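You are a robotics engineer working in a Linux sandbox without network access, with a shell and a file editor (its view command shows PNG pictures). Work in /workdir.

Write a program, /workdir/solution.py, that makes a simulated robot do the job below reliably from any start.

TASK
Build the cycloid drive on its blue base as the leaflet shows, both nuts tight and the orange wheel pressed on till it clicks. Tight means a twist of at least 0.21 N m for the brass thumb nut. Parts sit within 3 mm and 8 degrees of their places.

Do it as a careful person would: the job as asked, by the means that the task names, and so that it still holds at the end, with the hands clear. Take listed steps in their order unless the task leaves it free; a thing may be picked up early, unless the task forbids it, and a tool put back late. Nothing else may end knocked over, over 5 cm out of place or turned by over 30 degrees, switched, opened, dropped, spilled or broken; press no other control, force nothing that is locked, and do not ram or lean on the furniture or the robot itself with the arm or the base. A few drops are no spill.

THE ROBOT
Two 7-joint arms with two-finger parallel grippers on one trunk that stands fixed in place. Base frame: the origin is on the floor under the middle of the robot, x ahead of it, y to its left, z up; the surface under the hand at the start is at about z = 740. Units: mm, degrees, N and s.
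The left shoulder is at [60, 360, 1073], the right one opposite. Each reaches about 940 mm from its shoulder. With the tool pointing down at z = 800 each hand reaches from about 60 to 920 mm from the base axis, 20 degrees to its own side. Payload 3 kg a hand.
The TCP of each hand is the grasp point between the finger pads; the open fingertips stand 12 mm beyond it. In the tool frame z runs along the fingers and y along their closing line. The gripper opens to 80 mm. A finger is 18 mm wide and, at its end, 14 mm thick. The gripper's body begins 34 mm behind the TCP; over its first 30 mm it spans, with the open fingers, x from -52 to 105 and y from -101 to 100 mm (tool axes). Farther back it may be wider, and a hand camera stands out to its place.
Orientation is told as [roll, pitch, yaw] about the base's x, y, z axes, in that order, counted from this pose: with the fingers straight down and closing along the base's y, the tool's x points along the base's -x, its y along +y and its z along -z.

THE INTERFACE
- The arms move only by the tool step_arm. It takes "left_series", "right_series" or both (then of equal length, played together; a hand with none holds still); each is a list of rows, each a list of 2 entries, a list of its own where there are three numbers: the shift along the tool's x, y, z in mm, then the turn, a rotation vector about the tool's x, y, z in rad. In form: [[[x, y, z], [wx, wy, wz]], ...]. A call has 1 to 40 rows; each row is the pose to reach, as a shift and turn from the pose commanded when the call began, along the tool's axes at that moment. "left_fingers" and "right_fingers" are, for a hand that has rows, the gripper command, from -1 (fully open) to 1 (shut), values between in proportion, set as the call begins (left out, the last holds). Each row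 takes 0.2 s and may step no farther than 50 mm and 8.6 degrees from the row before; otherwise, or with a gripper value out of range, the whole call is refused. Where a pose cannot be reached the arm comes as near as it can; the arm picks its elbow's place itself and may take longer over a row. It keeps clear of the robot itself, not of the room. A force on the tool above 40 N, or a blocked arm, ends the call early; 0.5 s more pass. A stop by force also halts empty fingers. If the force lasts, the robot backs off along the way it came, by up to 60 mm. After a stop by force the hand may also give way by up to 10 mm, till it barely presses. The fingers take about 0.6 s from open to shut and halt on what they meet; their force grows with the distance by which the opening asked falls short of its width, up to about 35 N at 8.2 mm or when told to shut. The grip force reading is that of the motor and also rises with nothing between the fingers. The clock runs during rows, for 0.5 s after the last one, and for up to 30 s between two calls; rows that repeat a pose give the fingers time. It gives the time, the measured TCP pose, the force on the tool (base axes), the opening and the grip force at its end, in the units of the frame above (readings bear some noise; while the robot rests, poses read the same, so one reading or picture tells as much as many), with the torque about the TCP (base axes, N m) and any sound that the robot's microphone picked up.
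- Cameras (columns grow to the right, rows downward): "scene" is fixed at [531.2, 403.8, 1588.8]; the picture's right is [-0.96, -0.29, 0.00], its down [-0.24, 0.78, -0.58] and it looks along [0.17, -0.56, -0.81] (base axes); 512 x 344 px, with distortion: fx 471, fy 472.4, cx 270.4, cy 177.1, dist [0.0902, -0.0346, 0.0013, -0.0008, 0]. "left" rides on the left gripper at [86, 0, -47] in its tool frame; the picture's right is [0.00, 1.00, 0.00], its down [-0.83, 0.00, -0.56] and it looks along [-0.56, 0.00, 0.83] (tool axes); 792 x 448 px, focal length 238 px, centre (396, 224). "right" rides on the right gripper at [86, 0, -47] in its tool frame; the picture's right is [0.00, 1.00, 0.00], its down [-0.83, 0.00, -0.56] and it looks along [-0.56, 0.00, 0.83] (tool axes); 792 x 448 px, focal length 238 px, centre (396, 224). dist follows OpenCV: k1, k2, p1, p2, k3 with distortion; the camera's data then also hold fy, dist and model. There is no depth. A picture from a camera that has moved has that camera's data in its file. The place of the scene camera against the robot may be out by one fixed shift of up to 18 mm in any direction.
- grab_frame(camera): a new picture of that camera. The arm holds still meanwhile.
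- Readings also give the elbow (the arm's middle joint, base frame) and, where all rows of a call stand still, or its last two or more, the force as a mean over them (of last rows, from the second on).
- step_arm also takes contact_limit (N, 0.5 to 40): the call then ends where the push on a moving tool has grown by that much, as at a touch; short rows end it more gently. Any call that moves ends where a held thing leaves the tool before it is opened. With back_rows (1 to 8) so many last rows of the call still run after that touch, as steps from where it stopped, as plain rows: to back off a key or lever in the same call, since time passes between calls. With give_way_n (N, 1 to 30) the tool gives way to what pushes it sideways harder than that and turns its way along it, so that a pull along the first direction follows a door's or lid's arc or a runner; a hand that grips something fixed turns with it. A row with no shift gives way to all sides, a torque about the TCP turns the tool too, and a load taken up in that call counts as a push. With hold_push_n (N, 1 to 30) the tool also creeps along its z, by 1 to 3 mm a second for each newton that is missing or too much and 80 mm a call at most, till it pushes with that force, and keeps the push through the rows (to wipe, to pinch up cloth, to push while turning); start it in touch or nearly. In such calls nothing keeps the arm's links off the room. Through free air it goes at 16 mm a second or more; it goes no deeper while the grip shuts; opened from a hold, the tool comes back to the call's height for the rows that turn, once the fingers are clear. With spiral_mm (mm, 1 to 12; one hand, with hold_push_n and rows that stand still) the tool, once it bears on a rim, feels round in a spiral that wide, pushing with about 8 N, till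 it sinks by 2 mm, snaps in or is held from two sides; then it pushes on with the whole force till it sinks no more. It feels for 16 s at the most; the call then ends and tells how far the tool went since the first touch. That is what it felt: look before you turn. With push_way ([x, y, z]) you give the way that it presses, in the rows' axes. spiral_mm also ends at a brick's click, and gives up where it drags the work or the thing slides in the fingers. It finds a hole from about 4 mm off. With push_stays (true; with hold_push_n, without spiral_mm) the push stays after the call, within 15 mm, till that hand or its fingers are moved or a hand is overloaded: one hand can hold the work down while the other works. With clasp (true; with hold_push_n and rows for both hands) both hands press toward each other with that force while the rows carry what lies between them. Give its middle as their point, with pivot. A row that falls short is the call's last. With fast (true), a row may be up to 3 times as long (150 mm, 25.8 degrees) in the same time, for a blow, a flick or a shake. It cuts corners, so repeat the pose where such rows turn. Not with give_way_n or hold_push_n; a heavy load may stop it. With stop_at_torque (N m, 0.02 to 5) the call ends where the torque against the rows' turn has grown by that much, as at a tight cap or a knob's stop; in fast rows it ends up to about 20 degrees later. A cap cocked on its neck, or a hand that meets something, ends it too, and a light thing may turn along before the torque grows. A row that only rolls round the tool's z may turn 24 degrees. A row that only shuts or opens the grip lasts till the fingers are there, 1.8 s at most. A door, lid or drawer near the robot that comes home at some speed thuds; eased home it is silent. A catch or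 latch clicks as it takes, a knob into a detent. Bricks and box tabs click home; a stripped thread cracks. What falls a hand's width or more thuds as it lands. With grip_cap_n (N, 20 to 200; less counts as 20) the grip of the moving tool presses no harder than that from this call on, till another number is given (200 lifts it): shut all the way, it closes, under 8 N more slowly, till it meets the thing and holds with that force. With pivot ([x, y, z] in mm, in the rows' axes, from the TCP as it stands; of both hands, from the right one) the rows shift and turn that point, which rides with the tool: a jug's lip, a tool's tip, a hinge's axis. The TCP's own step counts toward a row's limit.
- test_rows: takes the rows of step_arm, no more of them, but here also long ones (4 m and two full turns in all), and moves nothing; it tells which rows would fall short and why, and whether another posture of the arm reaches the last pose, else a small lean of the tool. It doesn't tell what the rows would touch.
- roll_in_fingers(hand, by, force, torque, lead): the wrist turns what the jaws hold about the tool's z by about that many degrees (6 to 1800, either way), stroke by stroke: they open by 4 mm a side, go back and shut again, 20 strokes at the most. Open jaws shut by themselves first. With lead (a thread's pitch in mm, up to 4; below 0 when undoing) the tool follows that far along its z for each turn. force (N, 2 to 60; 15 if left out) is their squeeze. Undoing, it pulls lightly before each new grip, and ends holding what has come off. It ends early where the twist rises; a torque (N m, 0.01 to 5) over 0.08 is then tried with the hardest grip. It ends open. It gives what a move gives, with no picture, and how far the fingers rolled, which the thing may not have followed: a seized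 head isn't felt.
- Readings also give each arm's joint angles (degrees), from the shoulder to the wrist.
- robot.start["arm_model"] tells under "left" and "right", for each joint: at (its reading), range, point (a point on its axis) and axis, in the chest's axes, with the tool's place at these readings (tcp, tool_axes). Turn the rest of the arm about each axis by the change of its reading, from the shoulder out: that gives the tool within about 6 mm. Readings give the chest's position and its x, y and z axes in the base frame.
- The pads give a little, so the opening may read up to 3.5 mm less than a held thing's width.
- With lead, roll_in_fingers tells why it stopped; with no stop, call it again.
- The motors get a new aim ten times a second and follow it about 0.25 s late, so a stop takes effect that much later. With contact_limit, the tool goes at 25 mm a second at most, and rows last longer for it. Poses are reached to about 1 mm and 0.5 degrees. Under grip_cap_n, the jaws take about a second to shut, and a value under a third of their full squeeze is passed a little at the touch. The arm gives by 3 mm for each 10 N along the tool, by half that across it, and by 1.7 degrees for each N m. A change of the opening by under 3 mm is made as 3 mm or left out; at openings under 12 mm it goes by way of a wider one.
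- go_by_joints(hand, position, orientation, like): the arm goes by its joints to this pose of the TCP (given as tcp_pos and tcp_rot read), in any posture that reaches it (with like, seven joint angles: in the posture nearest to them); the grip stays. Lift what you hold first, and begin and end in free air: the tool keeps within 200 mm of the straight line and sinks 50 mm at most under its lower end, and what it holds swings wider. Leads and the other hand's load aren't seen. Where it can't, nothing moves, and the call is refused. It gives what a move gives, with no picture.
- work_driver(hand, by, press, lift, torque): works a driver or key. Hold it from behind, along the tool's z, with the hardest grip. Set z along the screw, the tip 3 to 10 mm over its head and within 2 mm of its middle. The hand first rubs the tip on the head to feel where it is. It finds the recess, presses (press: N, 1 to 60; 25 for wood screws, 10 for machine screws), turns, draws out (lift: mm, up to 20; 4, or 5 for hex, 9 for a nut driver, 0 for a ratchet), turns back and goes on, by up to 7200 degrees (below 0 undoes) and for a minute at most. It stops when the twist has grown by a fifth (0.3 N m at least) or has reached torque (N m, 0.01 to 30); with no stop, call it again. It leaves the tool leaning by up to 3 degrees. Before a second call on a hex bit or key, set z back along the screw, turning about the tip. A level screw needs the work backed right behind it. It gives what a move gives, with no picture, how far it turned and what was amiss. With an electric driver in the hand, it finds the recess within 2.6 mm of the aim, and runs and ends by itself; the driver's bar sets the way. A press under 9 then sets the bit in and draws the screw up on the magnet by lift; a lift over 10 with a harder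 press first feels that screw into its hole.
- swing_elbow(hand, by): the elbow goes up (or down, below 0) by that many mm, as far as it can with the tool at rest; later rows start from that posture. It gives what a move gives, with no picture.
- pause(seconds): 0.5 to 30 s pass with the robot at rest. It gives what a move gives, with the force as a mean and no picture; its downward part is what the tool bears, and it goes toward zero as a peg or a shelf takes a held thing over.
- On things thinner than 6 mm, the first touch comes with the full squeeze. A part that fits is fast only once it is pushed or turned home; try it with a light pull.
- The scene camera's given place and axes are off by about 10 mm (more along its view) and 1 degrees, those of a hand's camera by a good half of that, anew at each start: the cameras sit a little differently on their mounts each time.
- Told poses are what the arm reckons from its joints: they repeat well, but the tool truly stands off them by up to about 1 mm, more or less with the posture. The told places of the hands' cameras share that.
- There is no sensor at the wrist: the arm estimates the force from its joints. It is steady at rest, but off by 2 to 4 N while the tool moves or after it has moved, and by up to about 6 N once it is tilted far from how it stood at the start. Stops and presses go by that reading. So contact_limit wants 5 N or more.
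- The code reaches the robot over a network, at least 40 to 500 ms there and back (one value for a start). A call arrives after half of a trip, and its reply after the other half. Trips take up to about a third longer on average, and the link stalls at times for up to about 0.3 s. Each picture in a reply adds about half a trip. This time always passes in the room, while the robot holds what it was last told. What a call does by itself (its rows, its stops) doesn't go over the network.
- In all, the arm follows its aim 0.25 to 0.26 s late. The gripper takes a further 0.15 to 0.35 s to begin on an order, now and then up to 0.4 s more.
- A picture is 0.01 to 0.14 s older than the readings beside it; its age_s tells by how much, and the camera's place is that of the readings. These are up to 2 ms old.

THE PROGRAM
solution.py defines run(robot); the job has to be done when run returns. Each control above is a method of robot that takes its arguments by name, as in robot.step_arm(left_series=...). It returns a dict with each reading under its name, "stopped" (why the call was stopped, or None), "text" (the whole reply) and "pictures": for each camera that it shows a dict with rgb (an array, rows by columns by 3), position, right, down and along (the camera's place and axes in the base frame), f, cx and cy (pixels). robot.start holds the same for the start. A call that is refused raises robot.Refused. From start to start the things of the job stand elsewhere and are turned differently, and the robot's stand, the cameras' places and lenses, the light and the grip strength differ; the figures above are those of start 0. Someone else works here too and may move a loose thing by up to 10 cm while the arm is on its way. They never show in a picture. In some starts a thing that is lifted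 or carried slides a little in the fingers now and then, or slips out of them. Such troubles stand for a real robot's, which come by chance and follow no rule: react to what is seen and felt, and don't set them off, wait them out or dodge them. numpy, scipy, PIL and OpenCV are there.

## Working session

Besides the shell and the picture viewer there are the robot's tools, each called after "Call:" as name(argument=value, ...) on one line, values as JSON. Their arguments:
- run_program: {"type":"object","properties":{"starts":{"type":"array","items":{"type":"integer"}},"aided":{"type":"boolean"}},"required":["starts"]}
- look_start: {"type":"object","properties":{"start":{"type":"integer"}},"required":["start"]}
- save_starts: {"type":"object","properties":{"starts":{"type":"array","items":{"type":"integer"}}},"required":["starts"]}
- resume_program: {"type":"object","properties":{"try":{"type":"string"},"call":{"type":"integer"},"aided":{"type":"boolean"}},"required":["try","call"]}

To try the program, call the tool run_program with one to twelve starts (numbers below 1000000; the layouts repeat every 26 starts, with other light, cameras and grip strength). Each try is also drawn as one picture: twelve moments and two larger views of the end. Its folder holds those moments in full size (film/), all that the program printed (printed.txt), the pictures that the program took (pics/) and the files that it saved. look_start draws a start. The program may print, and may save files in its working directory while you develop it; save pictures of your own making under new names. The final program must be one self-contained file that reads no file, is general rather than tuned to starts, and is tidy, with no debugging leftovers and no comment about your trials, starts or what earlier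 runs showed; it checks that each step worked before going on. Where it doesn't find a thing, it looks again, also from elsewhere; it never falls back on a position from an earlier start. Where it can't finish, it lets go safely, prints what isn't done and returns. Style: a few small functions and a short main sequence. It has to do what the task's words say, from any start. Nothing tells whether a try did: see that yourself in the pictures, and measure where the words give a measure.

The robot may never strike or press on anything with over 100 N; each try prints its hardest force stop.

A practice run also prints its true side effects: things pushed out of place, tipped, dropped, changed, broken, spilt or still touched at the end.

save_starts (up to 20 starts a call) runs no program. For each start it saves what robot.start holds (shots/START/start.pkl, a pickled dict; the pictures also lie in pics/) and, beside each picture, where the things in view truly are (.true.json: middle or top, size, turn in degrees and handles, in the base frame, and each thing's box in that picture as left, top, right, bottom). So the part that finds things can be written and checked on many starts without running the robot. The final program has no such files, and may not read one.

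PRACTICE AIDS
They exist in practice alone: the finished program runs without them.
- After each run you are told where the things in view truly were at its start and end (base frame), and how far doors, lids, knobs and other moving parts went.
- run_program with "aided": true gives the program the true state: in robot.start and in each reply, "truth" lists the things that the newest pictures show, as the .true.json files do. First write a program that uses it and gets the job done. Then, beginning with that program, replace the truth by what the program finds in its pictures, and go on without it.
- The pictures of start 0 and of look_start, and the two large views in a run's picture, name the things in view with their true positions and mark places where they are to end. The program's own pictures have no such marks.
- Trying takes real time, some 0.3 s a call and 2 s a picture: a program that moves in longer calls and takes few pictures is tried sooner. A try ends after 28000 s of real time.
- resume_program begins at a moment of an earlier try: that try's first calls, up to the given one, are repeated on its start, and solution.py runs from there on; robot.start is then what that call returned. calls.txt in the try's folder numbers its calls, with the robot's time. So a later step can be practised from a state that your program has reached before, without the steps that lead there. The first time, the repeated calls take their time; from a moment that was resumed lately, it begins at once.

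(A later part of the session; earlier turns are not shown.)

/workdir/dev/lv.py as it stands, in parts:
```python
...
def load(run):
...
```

View /workdir/pics/a.png

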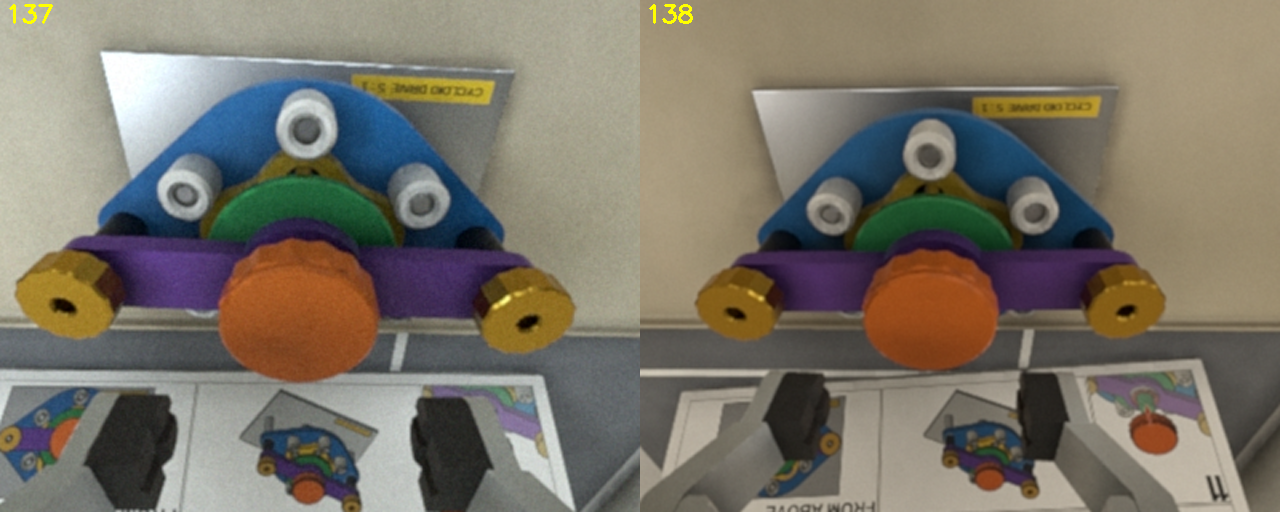

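Call:
run_program(starts=[140,141,142,143,144,145,146,147,148,149,150,151])

```text
start 140: the program ran to its end; ended at 826 s after 543 calls; force stops 0; side effects: none; picture: runs/046_start140/film.png
truly, at the start (base frame, mm): ring roller middle [845.0, 115.0, 755.0], turned -90.0 degrees; ring roller middle [845.0, 63.0, 755.0], turned -90.0 degrees; ring roller middle [845.0, 11.0, 755.0], turned -90.0 degrees; ring roller middle [793.0, 115.0, 755.0], turned -90.0 degrees; ring roller middle [793.0, 63.0, 755.0], turned -90.0 degrees; ring roller middle [793.0, 11.0, 755.0], turned -90.0 degrees; bridge spacer middle [735.0, 115.0, 759.0], turned -90.0 degrees; bridge spacer middle [735.0, 63.0, 759.0], turned -90.0 degrees; eccentric cam middle [735.0, 11.0, 755.0], turned -90.0 degrees; cam bearing middle [635.0, 110.0, 754.0], turned 180.0 degrees; lobed disc middle [818.0, -326.0, 755.0], turned -75.0 degrees; output hub middle [717.0, -325.0, 771.0], turned -90.0 degrees; bearing bridge middle [640.0, -125.0, 760.0], turned -90.0 degrees; top bearing middle [698.0, -229.0, 751.0], turned -39.0 degrees; brass thumb nut middle [630.0, 50.0, 753.0], turned 180.0 degrees; brass thumb nut middle [670.0, 0.0, 753.0], turned 180.0 degrees
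truly, at the end (base frame, mm): ring roller middle [742.0, -122.0, 805.0], turned 12.0 degrees; ring roller middle [764.0, -162.0, 805.0], turned -174.0 degrees; ring roller middle [809.0, -163.0, 805.0], turned -43.0 degrees; ring roller middle [765.0, -83.0, 805.0], turned -92.0 degrees; ring roller middle [833.0, -124.0, 805.0], turned -100.0 degrees; bridge spacer middle [786.0, -193.0, 809.0], turned -66.0 degrees; bridge spacer middle [790.0, -53.0, 809.0], turned -51.0 degrees; lobed disc middle [788.0, -123.0, 805.0], turned -89.0 degrees; output hub middle [788.0, -123.0, 823.0], turned -16.0 degrees; bearing bridge middle [788.0, -124.0, 825.0], turned -91.0 degrees; top bearing middle [789.0, -123.0, 829.0], turned -38.0 degrees; brass thumb nut middle [786.0, -193.0, 837.0], turned -76.0 degrees; brass thumb nut middle [789.0, -53.0, 837.0], turned -101.0 degrees; output wheel middle [788.0, -123.0, 844.0], turned -90.0 degrees; yellow wiping cloth middle [638.0, -527.0, 758.0], its own corners [[713.0, -474.0, 745.0], [578.0, -469.0, 745.0], [574.0, -582.0, 745.0], [696.0, -585.0, 745.0]], 30% lying open; blue t-shirt middle [722.0, 329.0, 756.0], its own corners (two of the hem, then the upper outer ends) [[564.0, 426.0, 763.0], [869.0, 466.0, 765.0], [878.0, 293.0, 768.0], [564.0, 283.0, 781.0]], the middle of its top edge [717.0, 197.0, 766.0], 45% lying open
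The nut bore a twist of 0.29 N m.
The nut bore a twist of 0.26 N m.
The drive is built.

start 141: the program ran to its end; ended at 754 s after 506 calls; force stops 0; side effects: none; picture: runs/046_start141/film.png
truly, at the start (base frame, mm): ring roller middle [845.0, 65.0, 755.0], turned -90.0 degrees; ring roller middle [845.0, 13.0, 755.0], turned -90.0 degrees; ring roller middle [845.0, -39.0, 755.0], turned -90.0 degrees; ring roller middle [793.0, 65.0, 755.0], turned -90.0 degrees; ring roller middle [793.0, 13.0, 755.0], turned -90.0 degrees; ring roller middle [793.0, -39.0, 755.0], turned -90.0 degrees; bridge spacer middle [735.0, 65.0, 759.0], turned -90.0 degrees; bridge spacer middle [735.0, 13.0, 759.0], turned -90.0 degrees; eccentric cam middle [735.0, -39.0, 755.0], turned -90.0 degrees; cam bearing middle [635.0, 60.0, 754.0], turned 180.0 degrees; lobed disc middle [818.0, -376.0, 755.0], turned -75.0 degrees; output hub middle [717.0, -375.0, 771.0], turned -90.0 degrees; bearing bridge middle [640.0, -175.0, 760.0], turned -90.0 degrees; top bearing middle [643.0, -331.0, 751.0], turned 64.0 degrees; brass thumb nut middle [630.0, 0.0, 753.0], turned 180.0 degrees; brass thumb nut middle [670.0, -50.0, 753.0], turned 180.0 degrees
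truly, at the end (base frame, mm): ring roller middle [744.0, -173.0, 805.0], turned -59.0 degrees; ring roller middle [765.0, -214.0, 805.0], turned -101.0 degrees; ring roller middle [768.0, -135.0, 805.0], turned 117.0 degrees; ring roller middle [810.0, -216.0, 805.0], turned 176.0 degrees; ring roller middle [814.0, -136.0, 805.0], turned 3.0 degrees; bridge spacer middle [786.0, -245.0, 809.0], turned -90.0 degrees; bridge spacer middle [793.0, -105.0, 809.0], turned -49.0 degrees; lobed disc middle [790.0, -175.0, 805.0], turned -92.0 degrees; output hub middle [790.0, -175.0, 823.0], turned -19.0 degrees; bearing bridge middle [790.0, -176.0, 825.0], turned -92.0 degrees; top bearing middle [790.0, -175.0, 829.0], turned 63.0 degrees; brass thumb nut middle [786.0, -245.0, 837.0], turned -79.0 degrees; brass thumb nut middle [792.0, -105.0, 837.0], turned -94.0 degrees; output wheel middle [790.0, -175.0, 844.0], turned 51.0 degrees; yellow wiping cloth middle [638.0, -577.0, 758.0], its own corners [[713.0, -524.0, 745.0], [578.0, -519.0, 745.0], [574.0, -632.0, 745.0], [696.0, -635.0, 745.0]], 30% lying open; blue t-shirt middle [722.0, 279.0, 756.0], its own corners (two of the hem, then the upper outer ends) [[564.0, 376.0, 763.0], [869.0, 416.0, 765.0], [878.0, 243.0, 768.0], [564.0, 233.0, 781.0]], the middle of its top edge [717.0, 147.0, 766.0], 45% lying open
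Trying again: the fingers did not shut on the roller.
The nut bore a twist of 0.34 N m.
The nut bore a twist of 0.31 N m.
The drive is built.

start 142: the program ran to its end; ended at 846 s after 493 calls; force stops 0; side effects: none; picture: runs/046_start142/film.png
truly, at the start (base frame, mm): ring roller middle [845.0, 65.0, 755.0], turned -90.0 degrees; ring roller middle [845.0, 13.0, 755.0], turned -90.0 degrees; ring roller middle [845.0, -39.0, 755.0], turned -90.0 degrees; ring roller middle [793.0, 65.0, 755.0], turned -90.0 degrees; ring roller middle [793.0, 13.0, 755.0], turned -90.0 degrees; ring roller middle [793.0, -39.0, 755.0], turned -90.0 degrees; bridge spacer middle [735.0, 65.0, 759.0], turned -90.0 degrees; bridge spacer middle [735.0, 13.0, 759.0], turned -90.0 degrees; eccentric cam middle [735.0, -39.0, 755.0], turned -90.0 degrees; cam bearing middle [635.0, 60.0, 754.0], turned 180.0 degrees; lobed disc middle [843.0, -361.0, 755.0], turned -122.0 degrees; output hub middle [709.0, -331.0, 771.0], turned -96.0 degrees; bearing bridge middle [640.0, -175.0, 760.0], turned -90.0 degrees; top bearing middle [699.0, -213.0, 751.0], turned -33.0 degrees; brass thumb nut middle [630.0, 0.0, 753.0], turned 180.0 degrees; brass thumb nut middle [670.0, -50.0, 753.0], turned 180.0 degrees
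truly, at the end (base frame, mm): ring roller middle [745.0, -175.0, 805.0], turned -64.0 degrees; ring roller middle [767.0, -215.0, 805.0], turned 137.0 degrees; ring roller middle [768.0, -135.0, 805.0], turned 67.0 degrees; ring roller middle [813.0, -135.0, 805.0], turned -14.0 degrees; ring roller middle [836.0, -175.0, 805.0], turned -131.0 degrees; bridge spacer middle [790.0, -246.0, 809.0], turned -148.0 degrees; bridge spacer middle [790.0, -105.0, 809.0], turned -98.0 degrees; lobed disc middle [795.0, -174.0, 805.0], turned 127.0 degrees; output hub middle [791.0, -175.0, 823.0], turned -159.0 degrees; bearing bridge middle [791.0, -175.0, 825.0], turned -90.0 degrees; top bearing middle [791.0, -175.0, 829.0], turned -33.0 degrees; brass thumb nut middle [790.0, -245.0, 837.0], turned -78.0 degrees; brass thumb nut middle [790.0, -105.0, 837.0], turned -96.0 degrees; output wheel middle [791.0, -175.0, 844.0], turned -54.0 degrees; yellow wiping cloth middle [637.0, -577.0, 758.0], its own corners [[712.0, -525.0, 745.0], [578.0, -519.0, 745.0], [574.0, -632.0, 745.0], [696.0, -636.0, 745.0]], 30% lying open; blue t-shirt middle [722.0, 279.0, 756.0], its own corners (two of the hem, then the upper outer ends) [[564.0, 375.0, 763.0], [870.0, 415.0, 765.0], [878.0, 243.0, 768.0], [564.0, 232.0, 781.0]], the middle of its top edge [717.0, 147.0, 766.0], 45% lying open
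The nut bore a twist of 0.35 N m.
The nut bore a twist of 0.43 N m.
The drive is built.

start 143: the program ran to its end; ended at 936 s after 470 calls; force stops 0; side effects: none; picture: runs/046_start143/film.png
truly, at the start (base frame, mm): ring roller middle [845.0, -35.0, 755.0], turned -90.0 degrees; ring roller middle [845.0, -87.0, 755.0], turned -90.0 degrees; ring roller middle [845.0, -139.0, 755.0], turned -90.0 degrees; ring roller middle [793.0, -35.0, 755.0], turned -90.0 degrees; ring roller middle [793.0, -87.0, 755.0], turned -90.0 degrees; ring roller middle [793.0, -139.0, 755.0], turned -90.0 degrees; bridge spacer middle [735.0, -35.0, 759.0], turned -90.0 degrees; bridge spacer middle [735.0, -87.0, 759.0], turned -90.0 degrees; eccentric cam middle [735.0, -139.0, 755.0], turned -90.0 degrees; cam bearing middle [635.0, -40.0, 754.0], turned 180.0 degrees; lobed disc middle [840.0, -449.0, 755.0], turned -113.0 degrees; output hub middle [726.0, -514.0, 771.0], turned 46.0 degrees; bearing bridge middle [640.0, -275.0, 760.0], turned -90.0 degrees; top bearing middle [653.0, -395.0, 751.0], turned 75.0 degrees; brass thumb nut middle [630.0, -100.0, 753.0], turned 180.0 degrees; brass thumb nut middle [670.0, -150.0, 753.0], turned 180.0 degrees
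truly, at the end (base frame, mm): ring roller middle [744.0, -272.0, 805.0], turned -115.0 degrees; ring roller middle [766.0, -313.0, 805.0], turned -32.0 degrees; ring roller middle [769.0, -233.0, 805.0], turned -115.0 degrees; ring roller middle [812.0, -314.0, 805.0], turned -67.0 degrees; ring roller middle [814.0, -234.0, 805.0], turned -39.0 degrees; ring roller middle [836.0, -274.0, 805.0], turned -126.0 degrees; bridge spacer middle [789.0, -344.0, 809.0], turned -95.0 degrees; bridge spacer middle [792.0, -203.0, 809.0], turned -90.0 degrees; eccentric cam middle [794.0, -274.0, 805.0], turned -94.0 degrees; cam bearing middle [794.0, -274.0, 804.0], turned -116.0 degrees; lobed disc middle [795.0, -272.0, 805.0], turned 122.0 degrees; output hub middle [791.0, -273.0, 823.0], turned -22.0 degrees; bearing bridge middle [791.0, -273.0, 825.0], turned -92.0 degrees; top bearing middle [791.0, -273.0, 829.0], turned 137.0 degrees; brass thumb nut middle [789.0, -343.0, 837.0], turned -74.0 degrees; brass thumb nut middle [792.0, -203.0, 837.0], turned -85.0 degrees
The nut bore a twist of 0.30 N m.
The nut bore a twist of 0.29 N m.
The drive is built.

start 144: the program ran to its end; ended at 943 s after 595 calls; force stops 0; side effects: none; picture: runs/046_start144/film.png
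truly, at the start (base frame, mm): ring roller middle [845.0, 65.0, 755.0], turned -90.0 degrees; ring roller middle [845.0, 13.0, 755.0], turned -90.0 degrees; ring roller middle [845.0, -39.0, 755.0], turned -90.0 degrees; ring roller middle [793.0, 65.0, 755.0], turned -90.0 degrees; ring roller middle [793.0, 13.0, 755.0], turned -90.0 degrees; ring roller middle [793.0, -39.0, 755.0], turned -90.0 degrees; bridge spacer middle [735.0, 65.0, 759.0], turned -90.0 degrees; bridge spacer middle [735.0, 13.0, 759.0], turned -90.0 degrees; eccentric cam middle [735.0, -39.0, 755.0], turned -90.0 degrees; cam bearing middle [635.0, 60.0, 754.0], turned 180.0 degrees; lobed disc middle [818.0, -376.0, 755.0], turned -75.0 degrees; output hub middle [717.0, -417.0, 771.0], turned -9.0 degrees; bearing bridge middle [640.0, -175.0, 760.0], turned -90.0 degrees; top bearing middle [600.0, -307.0, 751.0], turned 140.0 degrees; brass thumb nut middle [630.0, 0.0, 753.0], turned 180.0 degrees; brass thumb nut middle [670.0, -50.0, 753.0], turned 180.0 degrees
truly, at the end (base frame, mm): ring roller middle [740.0, -173.0, 805.0], turned -65.0 degrees; ring roller middle [761.0, -214.0, 805.0], turned 138.0 degrees; ring roller middle [765.0, -134.0, 805.0], turned 117.0 degrees; ring roller middle [806.0, -215.0, 805.0], turned -104.0 degrees; ring roller middle [810.0, -136.0, 805.0], turned 1.0 degrees; ring roller middle [831.0, -177.0, 805.0], turned -141.0 degrees; bridge spacer middle [783.0, -245.0, 809.0], turned -89.0 degrees; bridge spacer middle [790.0, -105.0, 809.0], turned -39.0 degrees; lobed disc middle [786.0, -175.0, 805.0], turned -92.0 degrees; output hub middle [786.0, -175.0, 823.0], turned 52.0 degrees; bearing bridge middle [786.0, -175.0, 825.0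], turned -92.0 degrees; top bearing middle [786.0, -175.0, 829.0], turned 138.0 degrees; brass thumb nut middle [783.0, -245.0, 837.0], turned -85.0 degrees; brass thumb nut middle [789.0, -105.0, 837.0], turned -95.0 degrees; output wheel middle [786.0, -175.0, 844.0], turned -169.0 degrees; yellow wiping cloth middle [638.0, -577.0, 758.0], its own corners [[713.0, -524.0, 745.0], [578.0, -519.0, 745.0], [574.0, -632.0, 745.0], [696.0, -635.0, 745.0]], 30% lying open
Trying again: the cam left the fingers.
Trying again: the nut left the fingers.
The nut bore a twist of 0.49 N m.
The nut bore a twist of 0.45 N m.
Trying again: the wheel left the fingers.
The drive is built.

start 145: the program ran to its end; ended at 1044 s after 598 calls; force stops 0; side effects: none; picture: runs/046_start145/film.png
truly, at the start (base frame, mm): ring roller middle [845.0, 165.0, 755.0], turned -90.0 degrees; ring roller middle [845.0, 113.0, 755.0], turned -90.0 degrees; ring roller middle [845.0, 61.0, 755.0], turned -90.0 degrees; ring roller middle [793.0, 165.0, 755.0], turned -90.0 degrees; ring roller middle [793.0, 113.0, 755.0], turned -90.0 degrees; ring roller middle [793.0, 61.0, 755.0], turned -90.0 degrees; bridge spacer middle [735.0, 165.0, 759.0], turned -90.0 degrees; bridge spacer middle [735.0, 113.0, 759.0], turned -90.0 degrees; eccentric cam middle [735.0, 61.0, 755.0], turned -90.0 degrees; cam bearing middle [635.0, 160.0, 754.0], turned 180.0 degrees; lobed disc middle [817.0, -243.0, 755.0], turned 60.0 degrees; output hub middle [706.0, -257.0, 771.0], turned 97.0 degrees; bearing bridge middle [640.0, -75.0, 760.0], turned -90.0 degrees; top bearing middle [668.0, -331.0, 751.0], turned 62.0 degrees; brass thumb nut middle [630.0, 100.0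, 753.0], turned 180.0 degrees; brass thumb nut middle [670.0, 50.0, 753.0], turned 180.0 degrees
truly, at the end (base frame, mm): ring roller middle [768.0, -28.0, 805.0], turned -93.0 degrees; ring roller middle [784.0, -71.0, 805.0], turned 93.0 degrees; ring roller middle [798.0, 7.0, 805.0], turned -99.0 degrees; ring roller middle [843.0, 0.0, 805.0], turned -23.0 degrees; ring roller middle [859.0, -43.0, 805.0], turned 31.0 degrees; bridge spacer middle [802.0, -105.0, 809.0], turned -120.0 degrees; bridge spacer middle [826.0, 33.0, 809.0], turned -35.0 degrees; lobed disc middle [819.0, -38.0, 805.0], turned 42.0 degrees; output hub middle [814.0, -36.0, 823.0], turned 114.0 degrees; bearing bridge middle [814.0, -35.0, 825.0], turned -100.0 degrees; top bearing middle [814.0, -36.0, 829.0], turned 136.0 degrees; brass thumb nut middle [802.0, -105.0, 837.0], turned -93.0 degrees; brass thumb nut middle [826.0, 33.0, 837.0], turned -144.0 degrees; output wheel middle [622.0, -268.0, 753.0], turned -94.0 degrees; yellow wiping cloth middle [637.0, -477.0, 758.0], its own corners [[713.0, -425.0, 745.0], [578.0, -419.0, 745.0], [574.0, -532.0, 745.0], [696.0, -536.0, 745.0]], 30% lying open; blue t-shirt middle [722.0, 379.0, 756.0], its own corners (two of the hem, then the upper outer ends) [[564.0, 475.0, 763.0], [870.0, 515.0, 765.0], [878.0, 343.0, 768.0], [564.0, 332.0, 781.0]], the middle of its top edge [717.0, 247.0, 766.0], 45% lying open
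The nut bore a twist of 0.41 N m.
Trying again: the nut is not on its post.
Trying again: the nut left the fingers.
Stopped: no nut is to be found where a hand can take it. Not done: wheel, nut.

start 146: the program ran to its end; ended at 813 s after 465 calls; force stops 0; side effects: none; picture: runs/046_start146/film.png
truly, at the start (base frame, mm): ring roller middle [845.0, -35.0, 755.0], turned -90.0 degrees; ring roller middle [845.0, -87.0, 755.0], turned -90.0 degrees; ring roller middle [845.0, -139.0, 755.0], turned -90.0 degrees; ring roller middle [793.0, -35.0, 755.0], turned -90.0 degrees; ring roller middle [793.0, -87.0, 755.0], turned -90.0 degrees; ring roller middle [793.0, -139.0, 755.0], turned -90.0 degrees; bridge spacer middle [735.0, -35.0, 759.0], turned -90.0 degrees; bridge spacer middle [735.0, -87.0, 759.0], turned -90.0 degrees; eccentric cam middle [735.0, -139.0, 755.0], turned -90.0 degrees; cam bearing middle [635.0, -40.0, 754.0], turned 180.0 degrees; lobed disc middle [804.0, -491.0, 755.0], turned -3.0 degrees; output hub middle [717.0, -475.0, 771.0], turned -90.0 degrees; bearing bridge middle [640.0, -275.0, 760.0], turned -90.0 degrees; top bearing middle [635.0, -410.0, 751.0], turned 180.0 degrees; brass thumb nut middle [630.0, -100.0, 753.0], turned 180.0 degrees; brass thumb nut middle [670.0, -150.0, 753.0], turned 180.0 degrees
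truly, at the end (base frame, mm): ring roller middle [742.0, -276.0, 805.0], turned -117.0 degrees; ring roller middle [765.0, -315.0, 805.0], turned -30.0 degrees; ring roller middle [764.0, -236.0, 805.0], turned -114.0 degrees; ring roller middle [811.0, -314.0, 805.0], turned -59.0 degrees; ring roller middle [810.0, -235.0, 805.0], turned -21.0 degrees; ring roller middle [833.0, -274.0, 805.0], turned -126.0 degrees; bridge spacer middle [789.0, -345.0, 809.0], turned -93.0 degrees; bridge spacer middle [786.0, -205.0, 809.0], turned -46.0 degrees; eccentric cam middle [791.0, -275.0, 805.0], turned -89.0 degrees; cam bearing middle [791.0, -275.0, 804.0], turned 71.0 degrees; lobed disc middle [790.0, -277.0, 805.0], turned -19.0 degrees; output hub middle [788.0, -275.0, 823.0], turned -20.0 degrees; bearing bridge middle [788.0, -275.0, 825.0], turned -89.0 degrees; top bearing middle [788.0, -275.0, 829.0], turned -180.0 degrees; brass thumb nut middle [789.0, -345.0, 837.0], turned -91.0 degrees; brass thumb nut middle [786.0, -205.0, 837.0], turned -91.0 degrees
The nut bore a twist of 0.59 N m.
The nut bore a twist of 0.49 N m.
The drive is built.

start 147: the program ran to its end; ended at 760 s after 500 calls; force stops 0; side effects: none; picture: runs/046_start147/film.png
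truly, at the start (base frame, mm): ring roller middle [845.0, 65.0, 755.0], turned -90.0 degrees; ring roller middle [845.0, 13.0, 755.0], turned -90.0 degrees; ring roller middle [845.0, -39.0, 755.0], turned -90.0 degrees; ring roller middle [793.0, 65.0, 755.0], turned -90.0 degrees; ring roller middle [793.0, 13.0, 755.0], turned -90.0 degrees; ring roller middle [793.0, -39.0, 755.0], turned -90.0 degrees; bridge spacer middle [735.0, 65.0, 759.0], turned -90.0 degrees; bridge spacer middle [735.0, 13.0, 759.0], turned -90.0 degrees; eccentric cam middle [735.0, -39.0, 755.0], turned -90.0 degrees; cam bearing middle [635.0, 60.0, 754.0], turned 180.0 degrees; lobed disc middle [844.0, -406.0, 755.0], turned 38.0 degrees; output hub middle [718.0, -329.0, 771.0], turned -74.0 degrees; bearing bridge middle [640.0, -175.0, 760.0], turned -90.0 degrees; top bearing middle [798.0, -306.0, 751.0], turned -24.0 degrees; brass thumb nut middle [630.0, 0.0, 753.0], turned 180.0 degrees; brass thumb nut middle [670.0, -50.0, 753.0], turned 180.0 degrees
truly, at the end (base frame, mm): ring roller middle [743.0, -174.0, 805.0], turned -63.0 degrees; ring roller middle [765.0, -215.0, 805.0], turned 134.0 degrees; ring roller middle [767.0, -135.0, 805.0], turned 122.0 degrees; ring roller middle [834.0, -177.0, 805.0], turned -134.0 degrees; bridge spacer middle [786.0, -245.0, 809.0], turned -89.0 degrees; bridge spacer middle [791.0, -106.0, 809.0], turned -31.0 degrees; lobed disc middle [794.0, -177.0, 805.0], turned 56.0 degrees; output hub middle [789.0, -176.0, 823.0], turned -88.0 degrees; bearing bridge middle [789.0, -176.0, 825.0], turned -92.0 degrees; brass thumb nut middle [787.0, -245.0, 837.0], turned -78.0 degrees; brass thumb nut middle [791.0, -105.0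, 837.0], turned -93.0 degrees; output wheel middle [789.0, -176.0, 844.0], turned -173.0 degrees; yellow wiping cloth middle [637.0, -577.0, 758.0], its own corners [[712.0, -525.0, 745.0], [578.0, -519.0, 745.0], [574.0, -632.0, 745.0], [696.0, -636.0, 745.0]], 30% lying open; blue t-shirt middle [722.0, 279.0, 756.0], its own corners (two of the hem, then the upper outer ends) [[564.0, 375.0, 763.0], [870.0, 415.0, 765.0], [878.0, 243.0, 768.0], [564.0, 232.0, 781.0]], the middle of its top edge [717.0, 147.0, 766.0], 45% lying open; shirt basket middle [720.0, 280.0, 765.0], turned -90.0 degrees; green wiping cloth middle [780.0, -574.0, 760.0], its own corners [[831.0, -496.0, 745.0], [712.0, -497.0, 745.0], [710.0, -648.0, 750.0], [845.0, -634.0, 745.0]], 32% lying open
The nut bore a twist of 0.26 N m.
The nut bore a twist of 0.31 N m.
The drive is built.

start 148: the program ran to its end; ended at 812 s after 512 calls; force stops 0; side effects: none; picture: runs/046_start148/film.png
truly, at the start (base frame, mm): ring roller middle [845.0, 115.0, 755.0], turned -90.0 degrees; ring roller middle [845.0, 63.0, 755.0], turned -90.0 degrees; ring roller middle [845.0, 11.0, 755.0], turned -90.0 degrees; ring roller middle [793.0, 115.0, 755.0], turned -90.0 degrees; ring roller middle [793.0, 63.0, 755.0], turned -90.0 degrees; ring roller middle [793.0, 11.0, 755.0], turned -90.0 degrees; bridge spacer middle [735.0, 115.0, 759.0], turned -90.0 degrees; bridge spacer middle [735.0, 63.0, 759.0], turned -90.0 degrees; eccentric cam middle [735.0, 11.0, 755.0], turned -90.0 degrees; cam bearing middle [635.0, 110.0, 754.0], turned 180.0 degrees; lobed disc middle [818.0, -326.0, 755.0], turned -75.0 degrees; output hub middle [717.0, -325.0, 771.0],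 turned -90.0 degrees; bearing bridge middle [640.0, -125.0, 760.0], turned -90.0 degrees; top bearing middle [696.0, -220.0, 751.0], turned -82.0 degrees; brass thumb nut middle [630.0, 50.0, 753.0], turned 180.0 degrees; brass thumb nut middle [670.0, 0.0, 753.0], turned 180.0 degrees
truly, at the end (base frame, mm): ring roller middle [743.0, -121.0, 805.0], turned 33.0 degrees; ring roller middle [763.0, -162.0, 805.0], turned 173.0 degrees; ring roller middle [769.0, -83.0, 805.0], turned -89.0 degrees; ring roller middle [835.0, -128.0, 805.0], turned -141.0 degrees; bridge spacer middle [783.0, -194.0, 809.0], turned -70.0 degrees; bridge spacer middle [794.0, -55.0, 809.0], turned -54.0 degrees; lobed disc middle [790.0, -125.0, 805.0], turned -92.0 degrees; output hub middle [789.0, -125.0, 823.0], turned -19.0 degrees; bearing bridge middle [789.0, -124.0, 825.0], turned -94.0 degrees; top bearing middle [789.0, -124.0, 829.0], turned -83.0 degrees; brass thumb nut middle [783.0, -194.0, 837.0], turned -85.0 degrees; brass thumb nut middle [794.0, -55.0, 837.0], turned -93.0 degrees; output wheel middle [789.0, -125.0, 844.0], turned 179.0 degrees; yellow wiping cloth middle [637.0, -527.0, 758.0], its own corners [[713.0, -475.0, 745.0], [578.0, -469.0, 745.0], [574.0, -582.0, 745.0], [696.0, -586.0, 745.0]], 30% lying open; blue t-shirt middle [722.0, 329.0, 756.0], its own corners (two of the hem, then the upper outer ends) [[564.0, 425.0, 763.0], [870.0, 465.0, 765.0], [878.0, 293.0, 768.0], [564.0, 282.0, 781.0]], the middle of its top edge [717.0, 197.0, 766.0], 45% lying open; shirt basket middle [720.0, 330.0, 765.0], turned -90.0 degrees
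The nut bore a twist of 0.31 N m.
The nut bore a twist of 0.47 N m.
The drive is built.

start 149: the program ran to its end; ended at 686 s after 460 calls; force stops 0; side effects: none; picture: runs/046_start149/film.png
truly, at the start (base frame, mm): ring roller middle [845.0, -35.0, 755.0], turned -90.0 degrees; ring roller middle [845.0, -87.0, 755.0], turned -90.0 degrees; ring roller middle [845.0, -139.0, 755.0], turned -90.0 degrees; ring roller middle [793.0, -35.0, 755.0], turned -90.0 degrees; ring roller middle [793.0, -87.0, 755.0], turned -90.0 degrees; ring roller middle [793.0, -139.0, 755.0], turned -90.0 degrees; bridge spacer middle [735.0, -35.0, 759.0], turned -90.0 degrees; bridge spacer middle [735.0, -87.0, 759.0], turned -90.0 degrees; eccentric cam middle [735.0, -139.0, 755.0], turned -90.0 degrees; cam bearing middle [635.0, -40.0, 754.0], turned 180.0 degrees; lobed disc middle [818.0, -476.0, 755.0], turned -75.0 degrees; output hub middle [717.0, -475.0, 771.0], turned -90.0 degrees; bearing bridge middle [640.0, -275.0, 760.0], turned -90.0 degrees; top bearing middle [623.0, -396.0, 751.0], turned -171.0 degrees; brass thumb nut middle [630.0, -100.0, 753.0], turned 180.0 degrees; brass thumb nut middle [670.0, -150.0, 753.0], turned 180.0 degrees
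truly, at the end (base frame, mm): ring roller middle [747.0, -271.0, 805.0], turned -114.0 degrees; ring roller middle [768.0, -312.0, 805.0], turned -33.0 degrees; ring roller middle [772.0, -233.0, 805.0], turned -116.0 degrees; ring roller middle [814.0, -314.0, 805.0], turned -70.0 degrees; ring roller middle [817.0, -235.0, 805.0], turned -39.0 degrees; ring roller middle [839.0, -275.0, 805.0], turned -126.0 degrees; bridge spacer middle [790.0, -343.0, 809.0], turned -93.0 degrees; bridge spacer middle [796.0, -204.0, 809.0], turned -49.0 degrees; eccentric cam middle [796.0, -274.0, 805.0], turned -92.0 degrees; cam bearing middle [797.0, -274.0, 804.0], turned -114.0 degrees; lobed disc middle [794.0, -274.0, 805.0], turned -94.0 degrees; output hub middle [793.0, -274.0, 823.0], turned -94.0 degrees; bearing bridge middle [793.0, -274.0, 825.0], turned -93.0 degrees; top bearing middle [794.0, -274.0, 829.0], turned -179.0 degrees; brass thumb nut middle [790.0, -344.0, 837.0], turned -83.0 degrees; brass thumb nut middle [796.0, -204.0, 837.0], turned -94.0 degrees
The nut bore a twist of 0.46 N m.
The nut bore a twist of 0.49 N m.
The drive is built.

start 150: the program ran to its end; ended at 911 s after 542 calls; force stops 0; side effects: none; picture: runs/046_start150/film.png
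truly, at the start (base frame, mm): ring roller middle [845.0, 65.0, 755.0], turned -90.0 degrees; ring roller middle [845.0, 13.0, 755.0], turned -90.0 degrees; ring roller middle [845.0, -39.0, 755.0], turned -90.0 degrees; ring roller middle [793.0, 65.0, 755.0], turned -90.0 degrees; ring roller middle [793.0, 13.0, 755.0], turned -90.0 degrees; ring roller middle [793.0, -39.0, 755.0], turned -90.0 degrees; bridge spacer middle [735.0, 65.0, 759.0], turned -90.0 degrees; bridge spacer middle [735.0, 13.0, 759.0], turned -90.0 degrees; eccentric cam middle [735.0, -39.0, 755.0], turned -90.0 degrees; cam bearing middle [635.0, 60.0, 754.0], turned 180.0 degrees; lobed disc middle [846.0, -332.0, 755.0], turned 66.0 degrees; output hub middle [717.0, -375.0, 771.0], turned -90.0 degrees; bearing bridge middle [640.0, -175.0, 760.0], turned -90.0 degrees; top bearing middle [635.0, -310.0, 751.0], turned 180.0 degrees; brass thumb nut middle [630.0, 0.0, 753.0], turned 180.0 degrees; brass thumb nut middle [670.0, -50.0, 753.0], turned 180.0 degrees
truly, at the end (base frame, mm): ring roller middle [740.0, -180.0, 805.0], turned -60.0 degrees; ring roller middle [764.0, -219.0, 805.0], turned 138.0 degrees; ring roller middle [762.0, -140.0, 805.0], turned 99.0 degrees; ring roller middle [808.0, -139.0, 805.0], turned -18.0 degrees; ring roller middle [831.0, -178.0, 805.0], turned -130.0 degrees; bridge spacer middle [787.0, -249.0, 809.0], turned -145.0 degrees; bridge spacer middle [784.0, -109.0, 809.0], turned -97.0 degrees; lobed disc middle [788.0, -182.0, 805.0], turned -15.0 degrees; output hub middle [786.0, -179.0, 823.0], turned -158.0 degrees; bearing bridge middle [785.0, -179.0, 825.0], turned -89.0 degrees; top bearing middle [786.0, -179.0, 829.0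], turned -130.0 degrees; brass thumb nut middle [787.0, -249.0, 837.0], turned -82.0 degrees; brass thumb nut middle [784.0, -109.0, 837.0], turned -100.0 degrees; output wheel middle [786.0, -179.0, 844.0], turned 75.0 degrees; yellow wiping cloth middle [637.0, -577.0, 758.0], its own corners [[712.0, -525.0, 745.0], [578.0, -519.0, 745.0], [574.0, -632.0, 745.0], [696.0, -636.0, 745.0]], 30% lying open; blue t-shirt middle [722.0, 279.0, 756.0], its own corners (two of the hem, then the upper outer ends) [[564.0, 375.0, 763.0], [870.0, 415.0, 765.0], [878.0, 243.0, 768.0], [564.0, 232.0, 781.0]], the middle of its top edge [717.0, 147.0, 766.0], 45% lying open
Trying again: the lobed disc left the fingers.
The nut bore a twist of 0.39 N m.
The nut bore a twist of 0.46 N m.
The drive is built.

start 151: the program ran to its end; ended at 779 s after 522 calls; force stops 0; side effects: none; picture: runs/046_start151/film.png
truly, at the start (base frame, mm): ring roller middle [845.0, 115.0, 755.0], turned -90.0 degrees; ring roller middle [845.0, 63.0, 755.0], turned -90.0 degrees; ring roller middle [845.0, 11.0, 755.0], turned -90.0 degrees; ring roller middle [793.0, 115.0, 755.0], turned -90.0 degrees; ring roller middle [793.0, 63.0, 755.0], turned -90.0 degrees; ring roller middle [793.0, 11.0, 755.0], turned -90.0 degrees; bridge spacer middle [735.0, 115.0, 759.0], turned -90.0 degrees; bridge spacer middle [735.0, 63.0, 759.0], turned -90.0 degrees; eccentric cam middle [735.0, 11.0, 755.0], turned -90.0 degrees; cam bearing middle [635.0, 110.0, 754.0], turned 180.0 degrees; lobed disc middle [818.0, -326.0, 755.0], turned -75.0 degrees; output hub middle [717.0, -325.0, 771.0], turned -90.0 degrees; bearing bridge middle [640.0, -125.0, 760.0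], turned -90.0 degrees; top bearing middle [635.0, -260.0, 751.0], turned 180.0 degrees; brass thumb nut middle [630.0, 50.0, 753.0], turned 180.0 degrees; brass thumb nut middle [670.0, 0.0, 753.0], turned 180.0 degrees
truly, at the end (base frame, mm): ring roller middle [742.0, -126.0, 805.0], turned -65.0 degrees; ring roller middle [765.0, -166.0, 805.0], turned -175.0 degrees; ring roller middle [811.0, -165.0, 805.0], turned -43.0 degrees; ring roller middle [764.0, -86.0, 805.0], turned -88.0 degrees; bridge spacer middle [789.0, -195.0, 809.0], turned -63.0 degrees; bridge spacer middle [788.0, -55.0, 809.0], turned -50.0 degrees; lobed disc middle [789.0, -126.0, 805.0], turned -91.0 degrees; output hub middle [789.0, -126.0, 823.0], turned -19.0 degrees; bearing bridge middle [788.0, -126.0, 825.0], turned -89.0 degrees; top bearing middle [789.0, -126.0, 829.0], turned -178.0 degrees; brass thumb nut middle [789.0, -196.0, 837.0], turned -79.0 degrees; brass thumb nut middle [787.0, -56.0, 837.0], turned -91.0 degrees; output wheel middle [789.0, -126.0, 844.0], turned -90.0 degrees; yellow wiping cloth middle [637.0, -527.0, 758.0], its own corners [[713.0, -475.0, 745.0], [578.0, -469.0, 745.0], [574.0, -582.0, 745.0], [696.0, -586.0, 745.0]], 30% lying open; blue t-shirt middle [722.0, 329.0, 756.0], its own corners (two of the hem, then the upper outer ends) [[564.0, 425.0, 763.0], [870.0, 465.0, 765.0], [878.0, 293.0, 768.0], [564.0, 282.0, 781.0]], the middle of its top edge [717.0, 197.0, 766.0], 45% lying open; shirt basket middle [720.0, 330.0, 765.0], turned -90.0 degrees
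The nut bore a twist of 0.37 N m.
The nut bore a twist of 0.41 N m.
The drive is built.
```

```bash
cd /workdir && python - <<'EOF'
import json,glob,os,numpy as np,cv2
s=145
calls=[l.split() for l in open(f'runs/046_start{s}/calls.txt')]
g=[(c[0],c[1]) for c in calls if c[3]=='grab_frame']
fs=sorted(glob.glob(f'runs/046_start{s}/pics/*.json'))[3:]
rows=[]
for i,(f,(n,t)) in enumerate(zip(fs,g)):
    j=json.load(open(f)); p=np.array(j['position']); R=np.array([j['right'],j['down'],j['along']]).T
    CA=np.array([[0, 1, 0], [-0.8271, 0, -0.5621], [-0.5621, 0, 0.8271]]).T
    rot=R@CA.T; tcp=p-rot@[86,0,-47]
    rows.append((i,os.path.basename(f)[:5],n,t,np.round(tcp).astype(int).tolist(),int(np.degrees(np.arctan2(-rot[1,0],-rot[0,0])))))
for r in rows[56:]: print(*r)
EOF
```

```text
56 359_r 315 516.6 [665, -331, 822] -76
57 366_r 321 525.6 [789, -75, 904] 0
58 371_r 326 532.6 [788, -74, 902] 0
59 374_r 329 535.9 [629, 100, 823] 0
60 380_r 335 545.3 [788, -145, 903] 99
61 422_r 374 624.8 [790, -145, 844] 35
62 427_r 379 631.8 [790, -145, 844] 30
63 432_r 384 638.7 [790, -144, 844] 25
64 438_r 389 645.5 [790, -145, 844] 20
65 443_r 394 650.7 [790, -145, 844] 15
66 448_r 399 655.9 [789, -145, 844] 10
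67 453_r 404 661.5 [789, -145, 844] 35
68 458_r 409 667.0 [789, -145, 844] 30
69 463_r 414 672.1 [789, -145, 844] 25
70 469_r 419 679.0 [787, -145, 844] 20
71 472_r 422 681.5 [787, -145, 903] 20
72 475_r 425 686.4 [669, 51, 822] 23
73 481_r 431 694.6 [786, -6, 902] 67
74 567_r 514 833.2 [786, 0, 845] -13
75 573_r 519 840.1 [786, -5, 844] 0
76 579_r 525 848.1 [679, -234, 902] 0
77 581_r 527 850.8 [678, 86, 902] 0
78 583_r 529 852.9 [624, -75, 903] 0
79 585_r 531 855.2 [795, -224, 902] 69
80 587_r 533 858.1 [742, 63, 902] -59
81 589_r 535 862.0 [793, -224, 903] 169
82 591_r 537 864.7 [742, 63, 902] 170
83 593_r 539 870.2 [773, -76, 903] 0
84 595_r 541 872.4 [782, -61, 902] -69
85 597_r 543 875.2 [783, -89, 902] 69
86 599_r 545 877.6 [801, -81, 903] 159
87 610_r 555 919.3 [679, -235, 902] 0
88 612_r 557 922.0 [678, 85, 902] 0
89 614_r 559 924.1 [624, -75, 903] 0
90 616_r 561 926.4 [795, -224, 903] 70
91 618_r 563 929.3 [743, 64, 903] -59
92 620_r 565 933.3 [794, -225, 902] 169
93 622_r 567 936.0 [742, 64, 902] 169
94 624_r 569 941.0 [783, -66, 903] 0
95 626_r 571 943.2 [792, -52, 902] -70
96 628_r 573 946.0 [793, -80, 903] 70
97 630_r 575 948.4 [809, -72, 903] 159
98 633_r 577 981.6 [680, -234, 903] 0
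99 635_r 579 984.2 [678, 85, 902] 0
100 637_r 581 986.3 [624, -75, 903] 0
101 639_r 583 988.6 [794, -224, 903] 69
102 641_r 585 991.5 [742, 63, 902] -60
103 643_r 587 995.5 [794, -224, 903] 170
104 645_r 589 998.2 [743, 64, 902] 169
105 647_r 591 1003.4 [795, -36, 903] 0
106 649_r 593 1005.6 [791, -28, 903] -69
107 651_r 595 1008.4 [801, -51, 902] 69
108 653_r 597 1010.9 [801, -51, 903] 159
```

```bash
cd /workdir && python - <<'EOF'
import glob, cv2, numpy as np
tiles=[]
for n in (481,567,573,593,624,647):
    im=cv2.imread(f'runs/046_start145/pics/{n}_right.png')[40:440,130:660]
    cv2.putText(im,str(n),(5,22),0,0.8,(0,255,255),2); tiles.append(im)
cv2.imwrite('pics/a.png',np.vstack([np.hstack(tiles[:3]),np.hstack(tiles[3:])]))
EOF
sed -n '432,524p' runs/046_start145/calls.txt | awk '{printf "%s:%s ", $1, $2}'
```

```text
432:696.4 433:697.9 434:698.8 435:699.6 436:701.2 437:703.3 438:705.5 439:706.8 440:709.1 441:710.6 442:712.5 443:713.7 444:715.7 445:717.2 446:719.2 447:720.4 448:722.3 449:723.5 450:725.5 451:726.8 452:727.8 453:729.0 454:729.9 455:731.1 456:733.1 457:734.8 458:736.6 459:737.8 460:739.7 461:741.4 462:743.2 463:744.6 464:747.3 465:748.9 466:750.9 467:752.1 468:754.0 469:755.9 470:757.8 471:759.0 472:760.8 473:762.9 474:764.7 475:765.9 476:768.2 477:770.7 478:772.7 479:773.9 480:775.7 481:777.4 482:779.3 483:780.5 484:782.4 485:785.1 486:787.1 487:788.4 488:790.2 489:792.2 490:794.4 491:795.6 492:797.6 493:800.0 494:801.9 495:803.2 496:805.3 497:806.5 498:808.4 499:809.6 500:810.7 501:812.7 502:813.5 503:814.8 504:817.4 505:819.0 506:820.3 507:821.5 508:824.1 509:826.2 510:827.4 511:828.6 512:831.5 513:833.1 514:833.2 515:834.6 516:836.0 517:838.7 518:840.0 519:840.1 520:841.2 521:842.4 522:844.5 523:845.5 524:847.9 
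```

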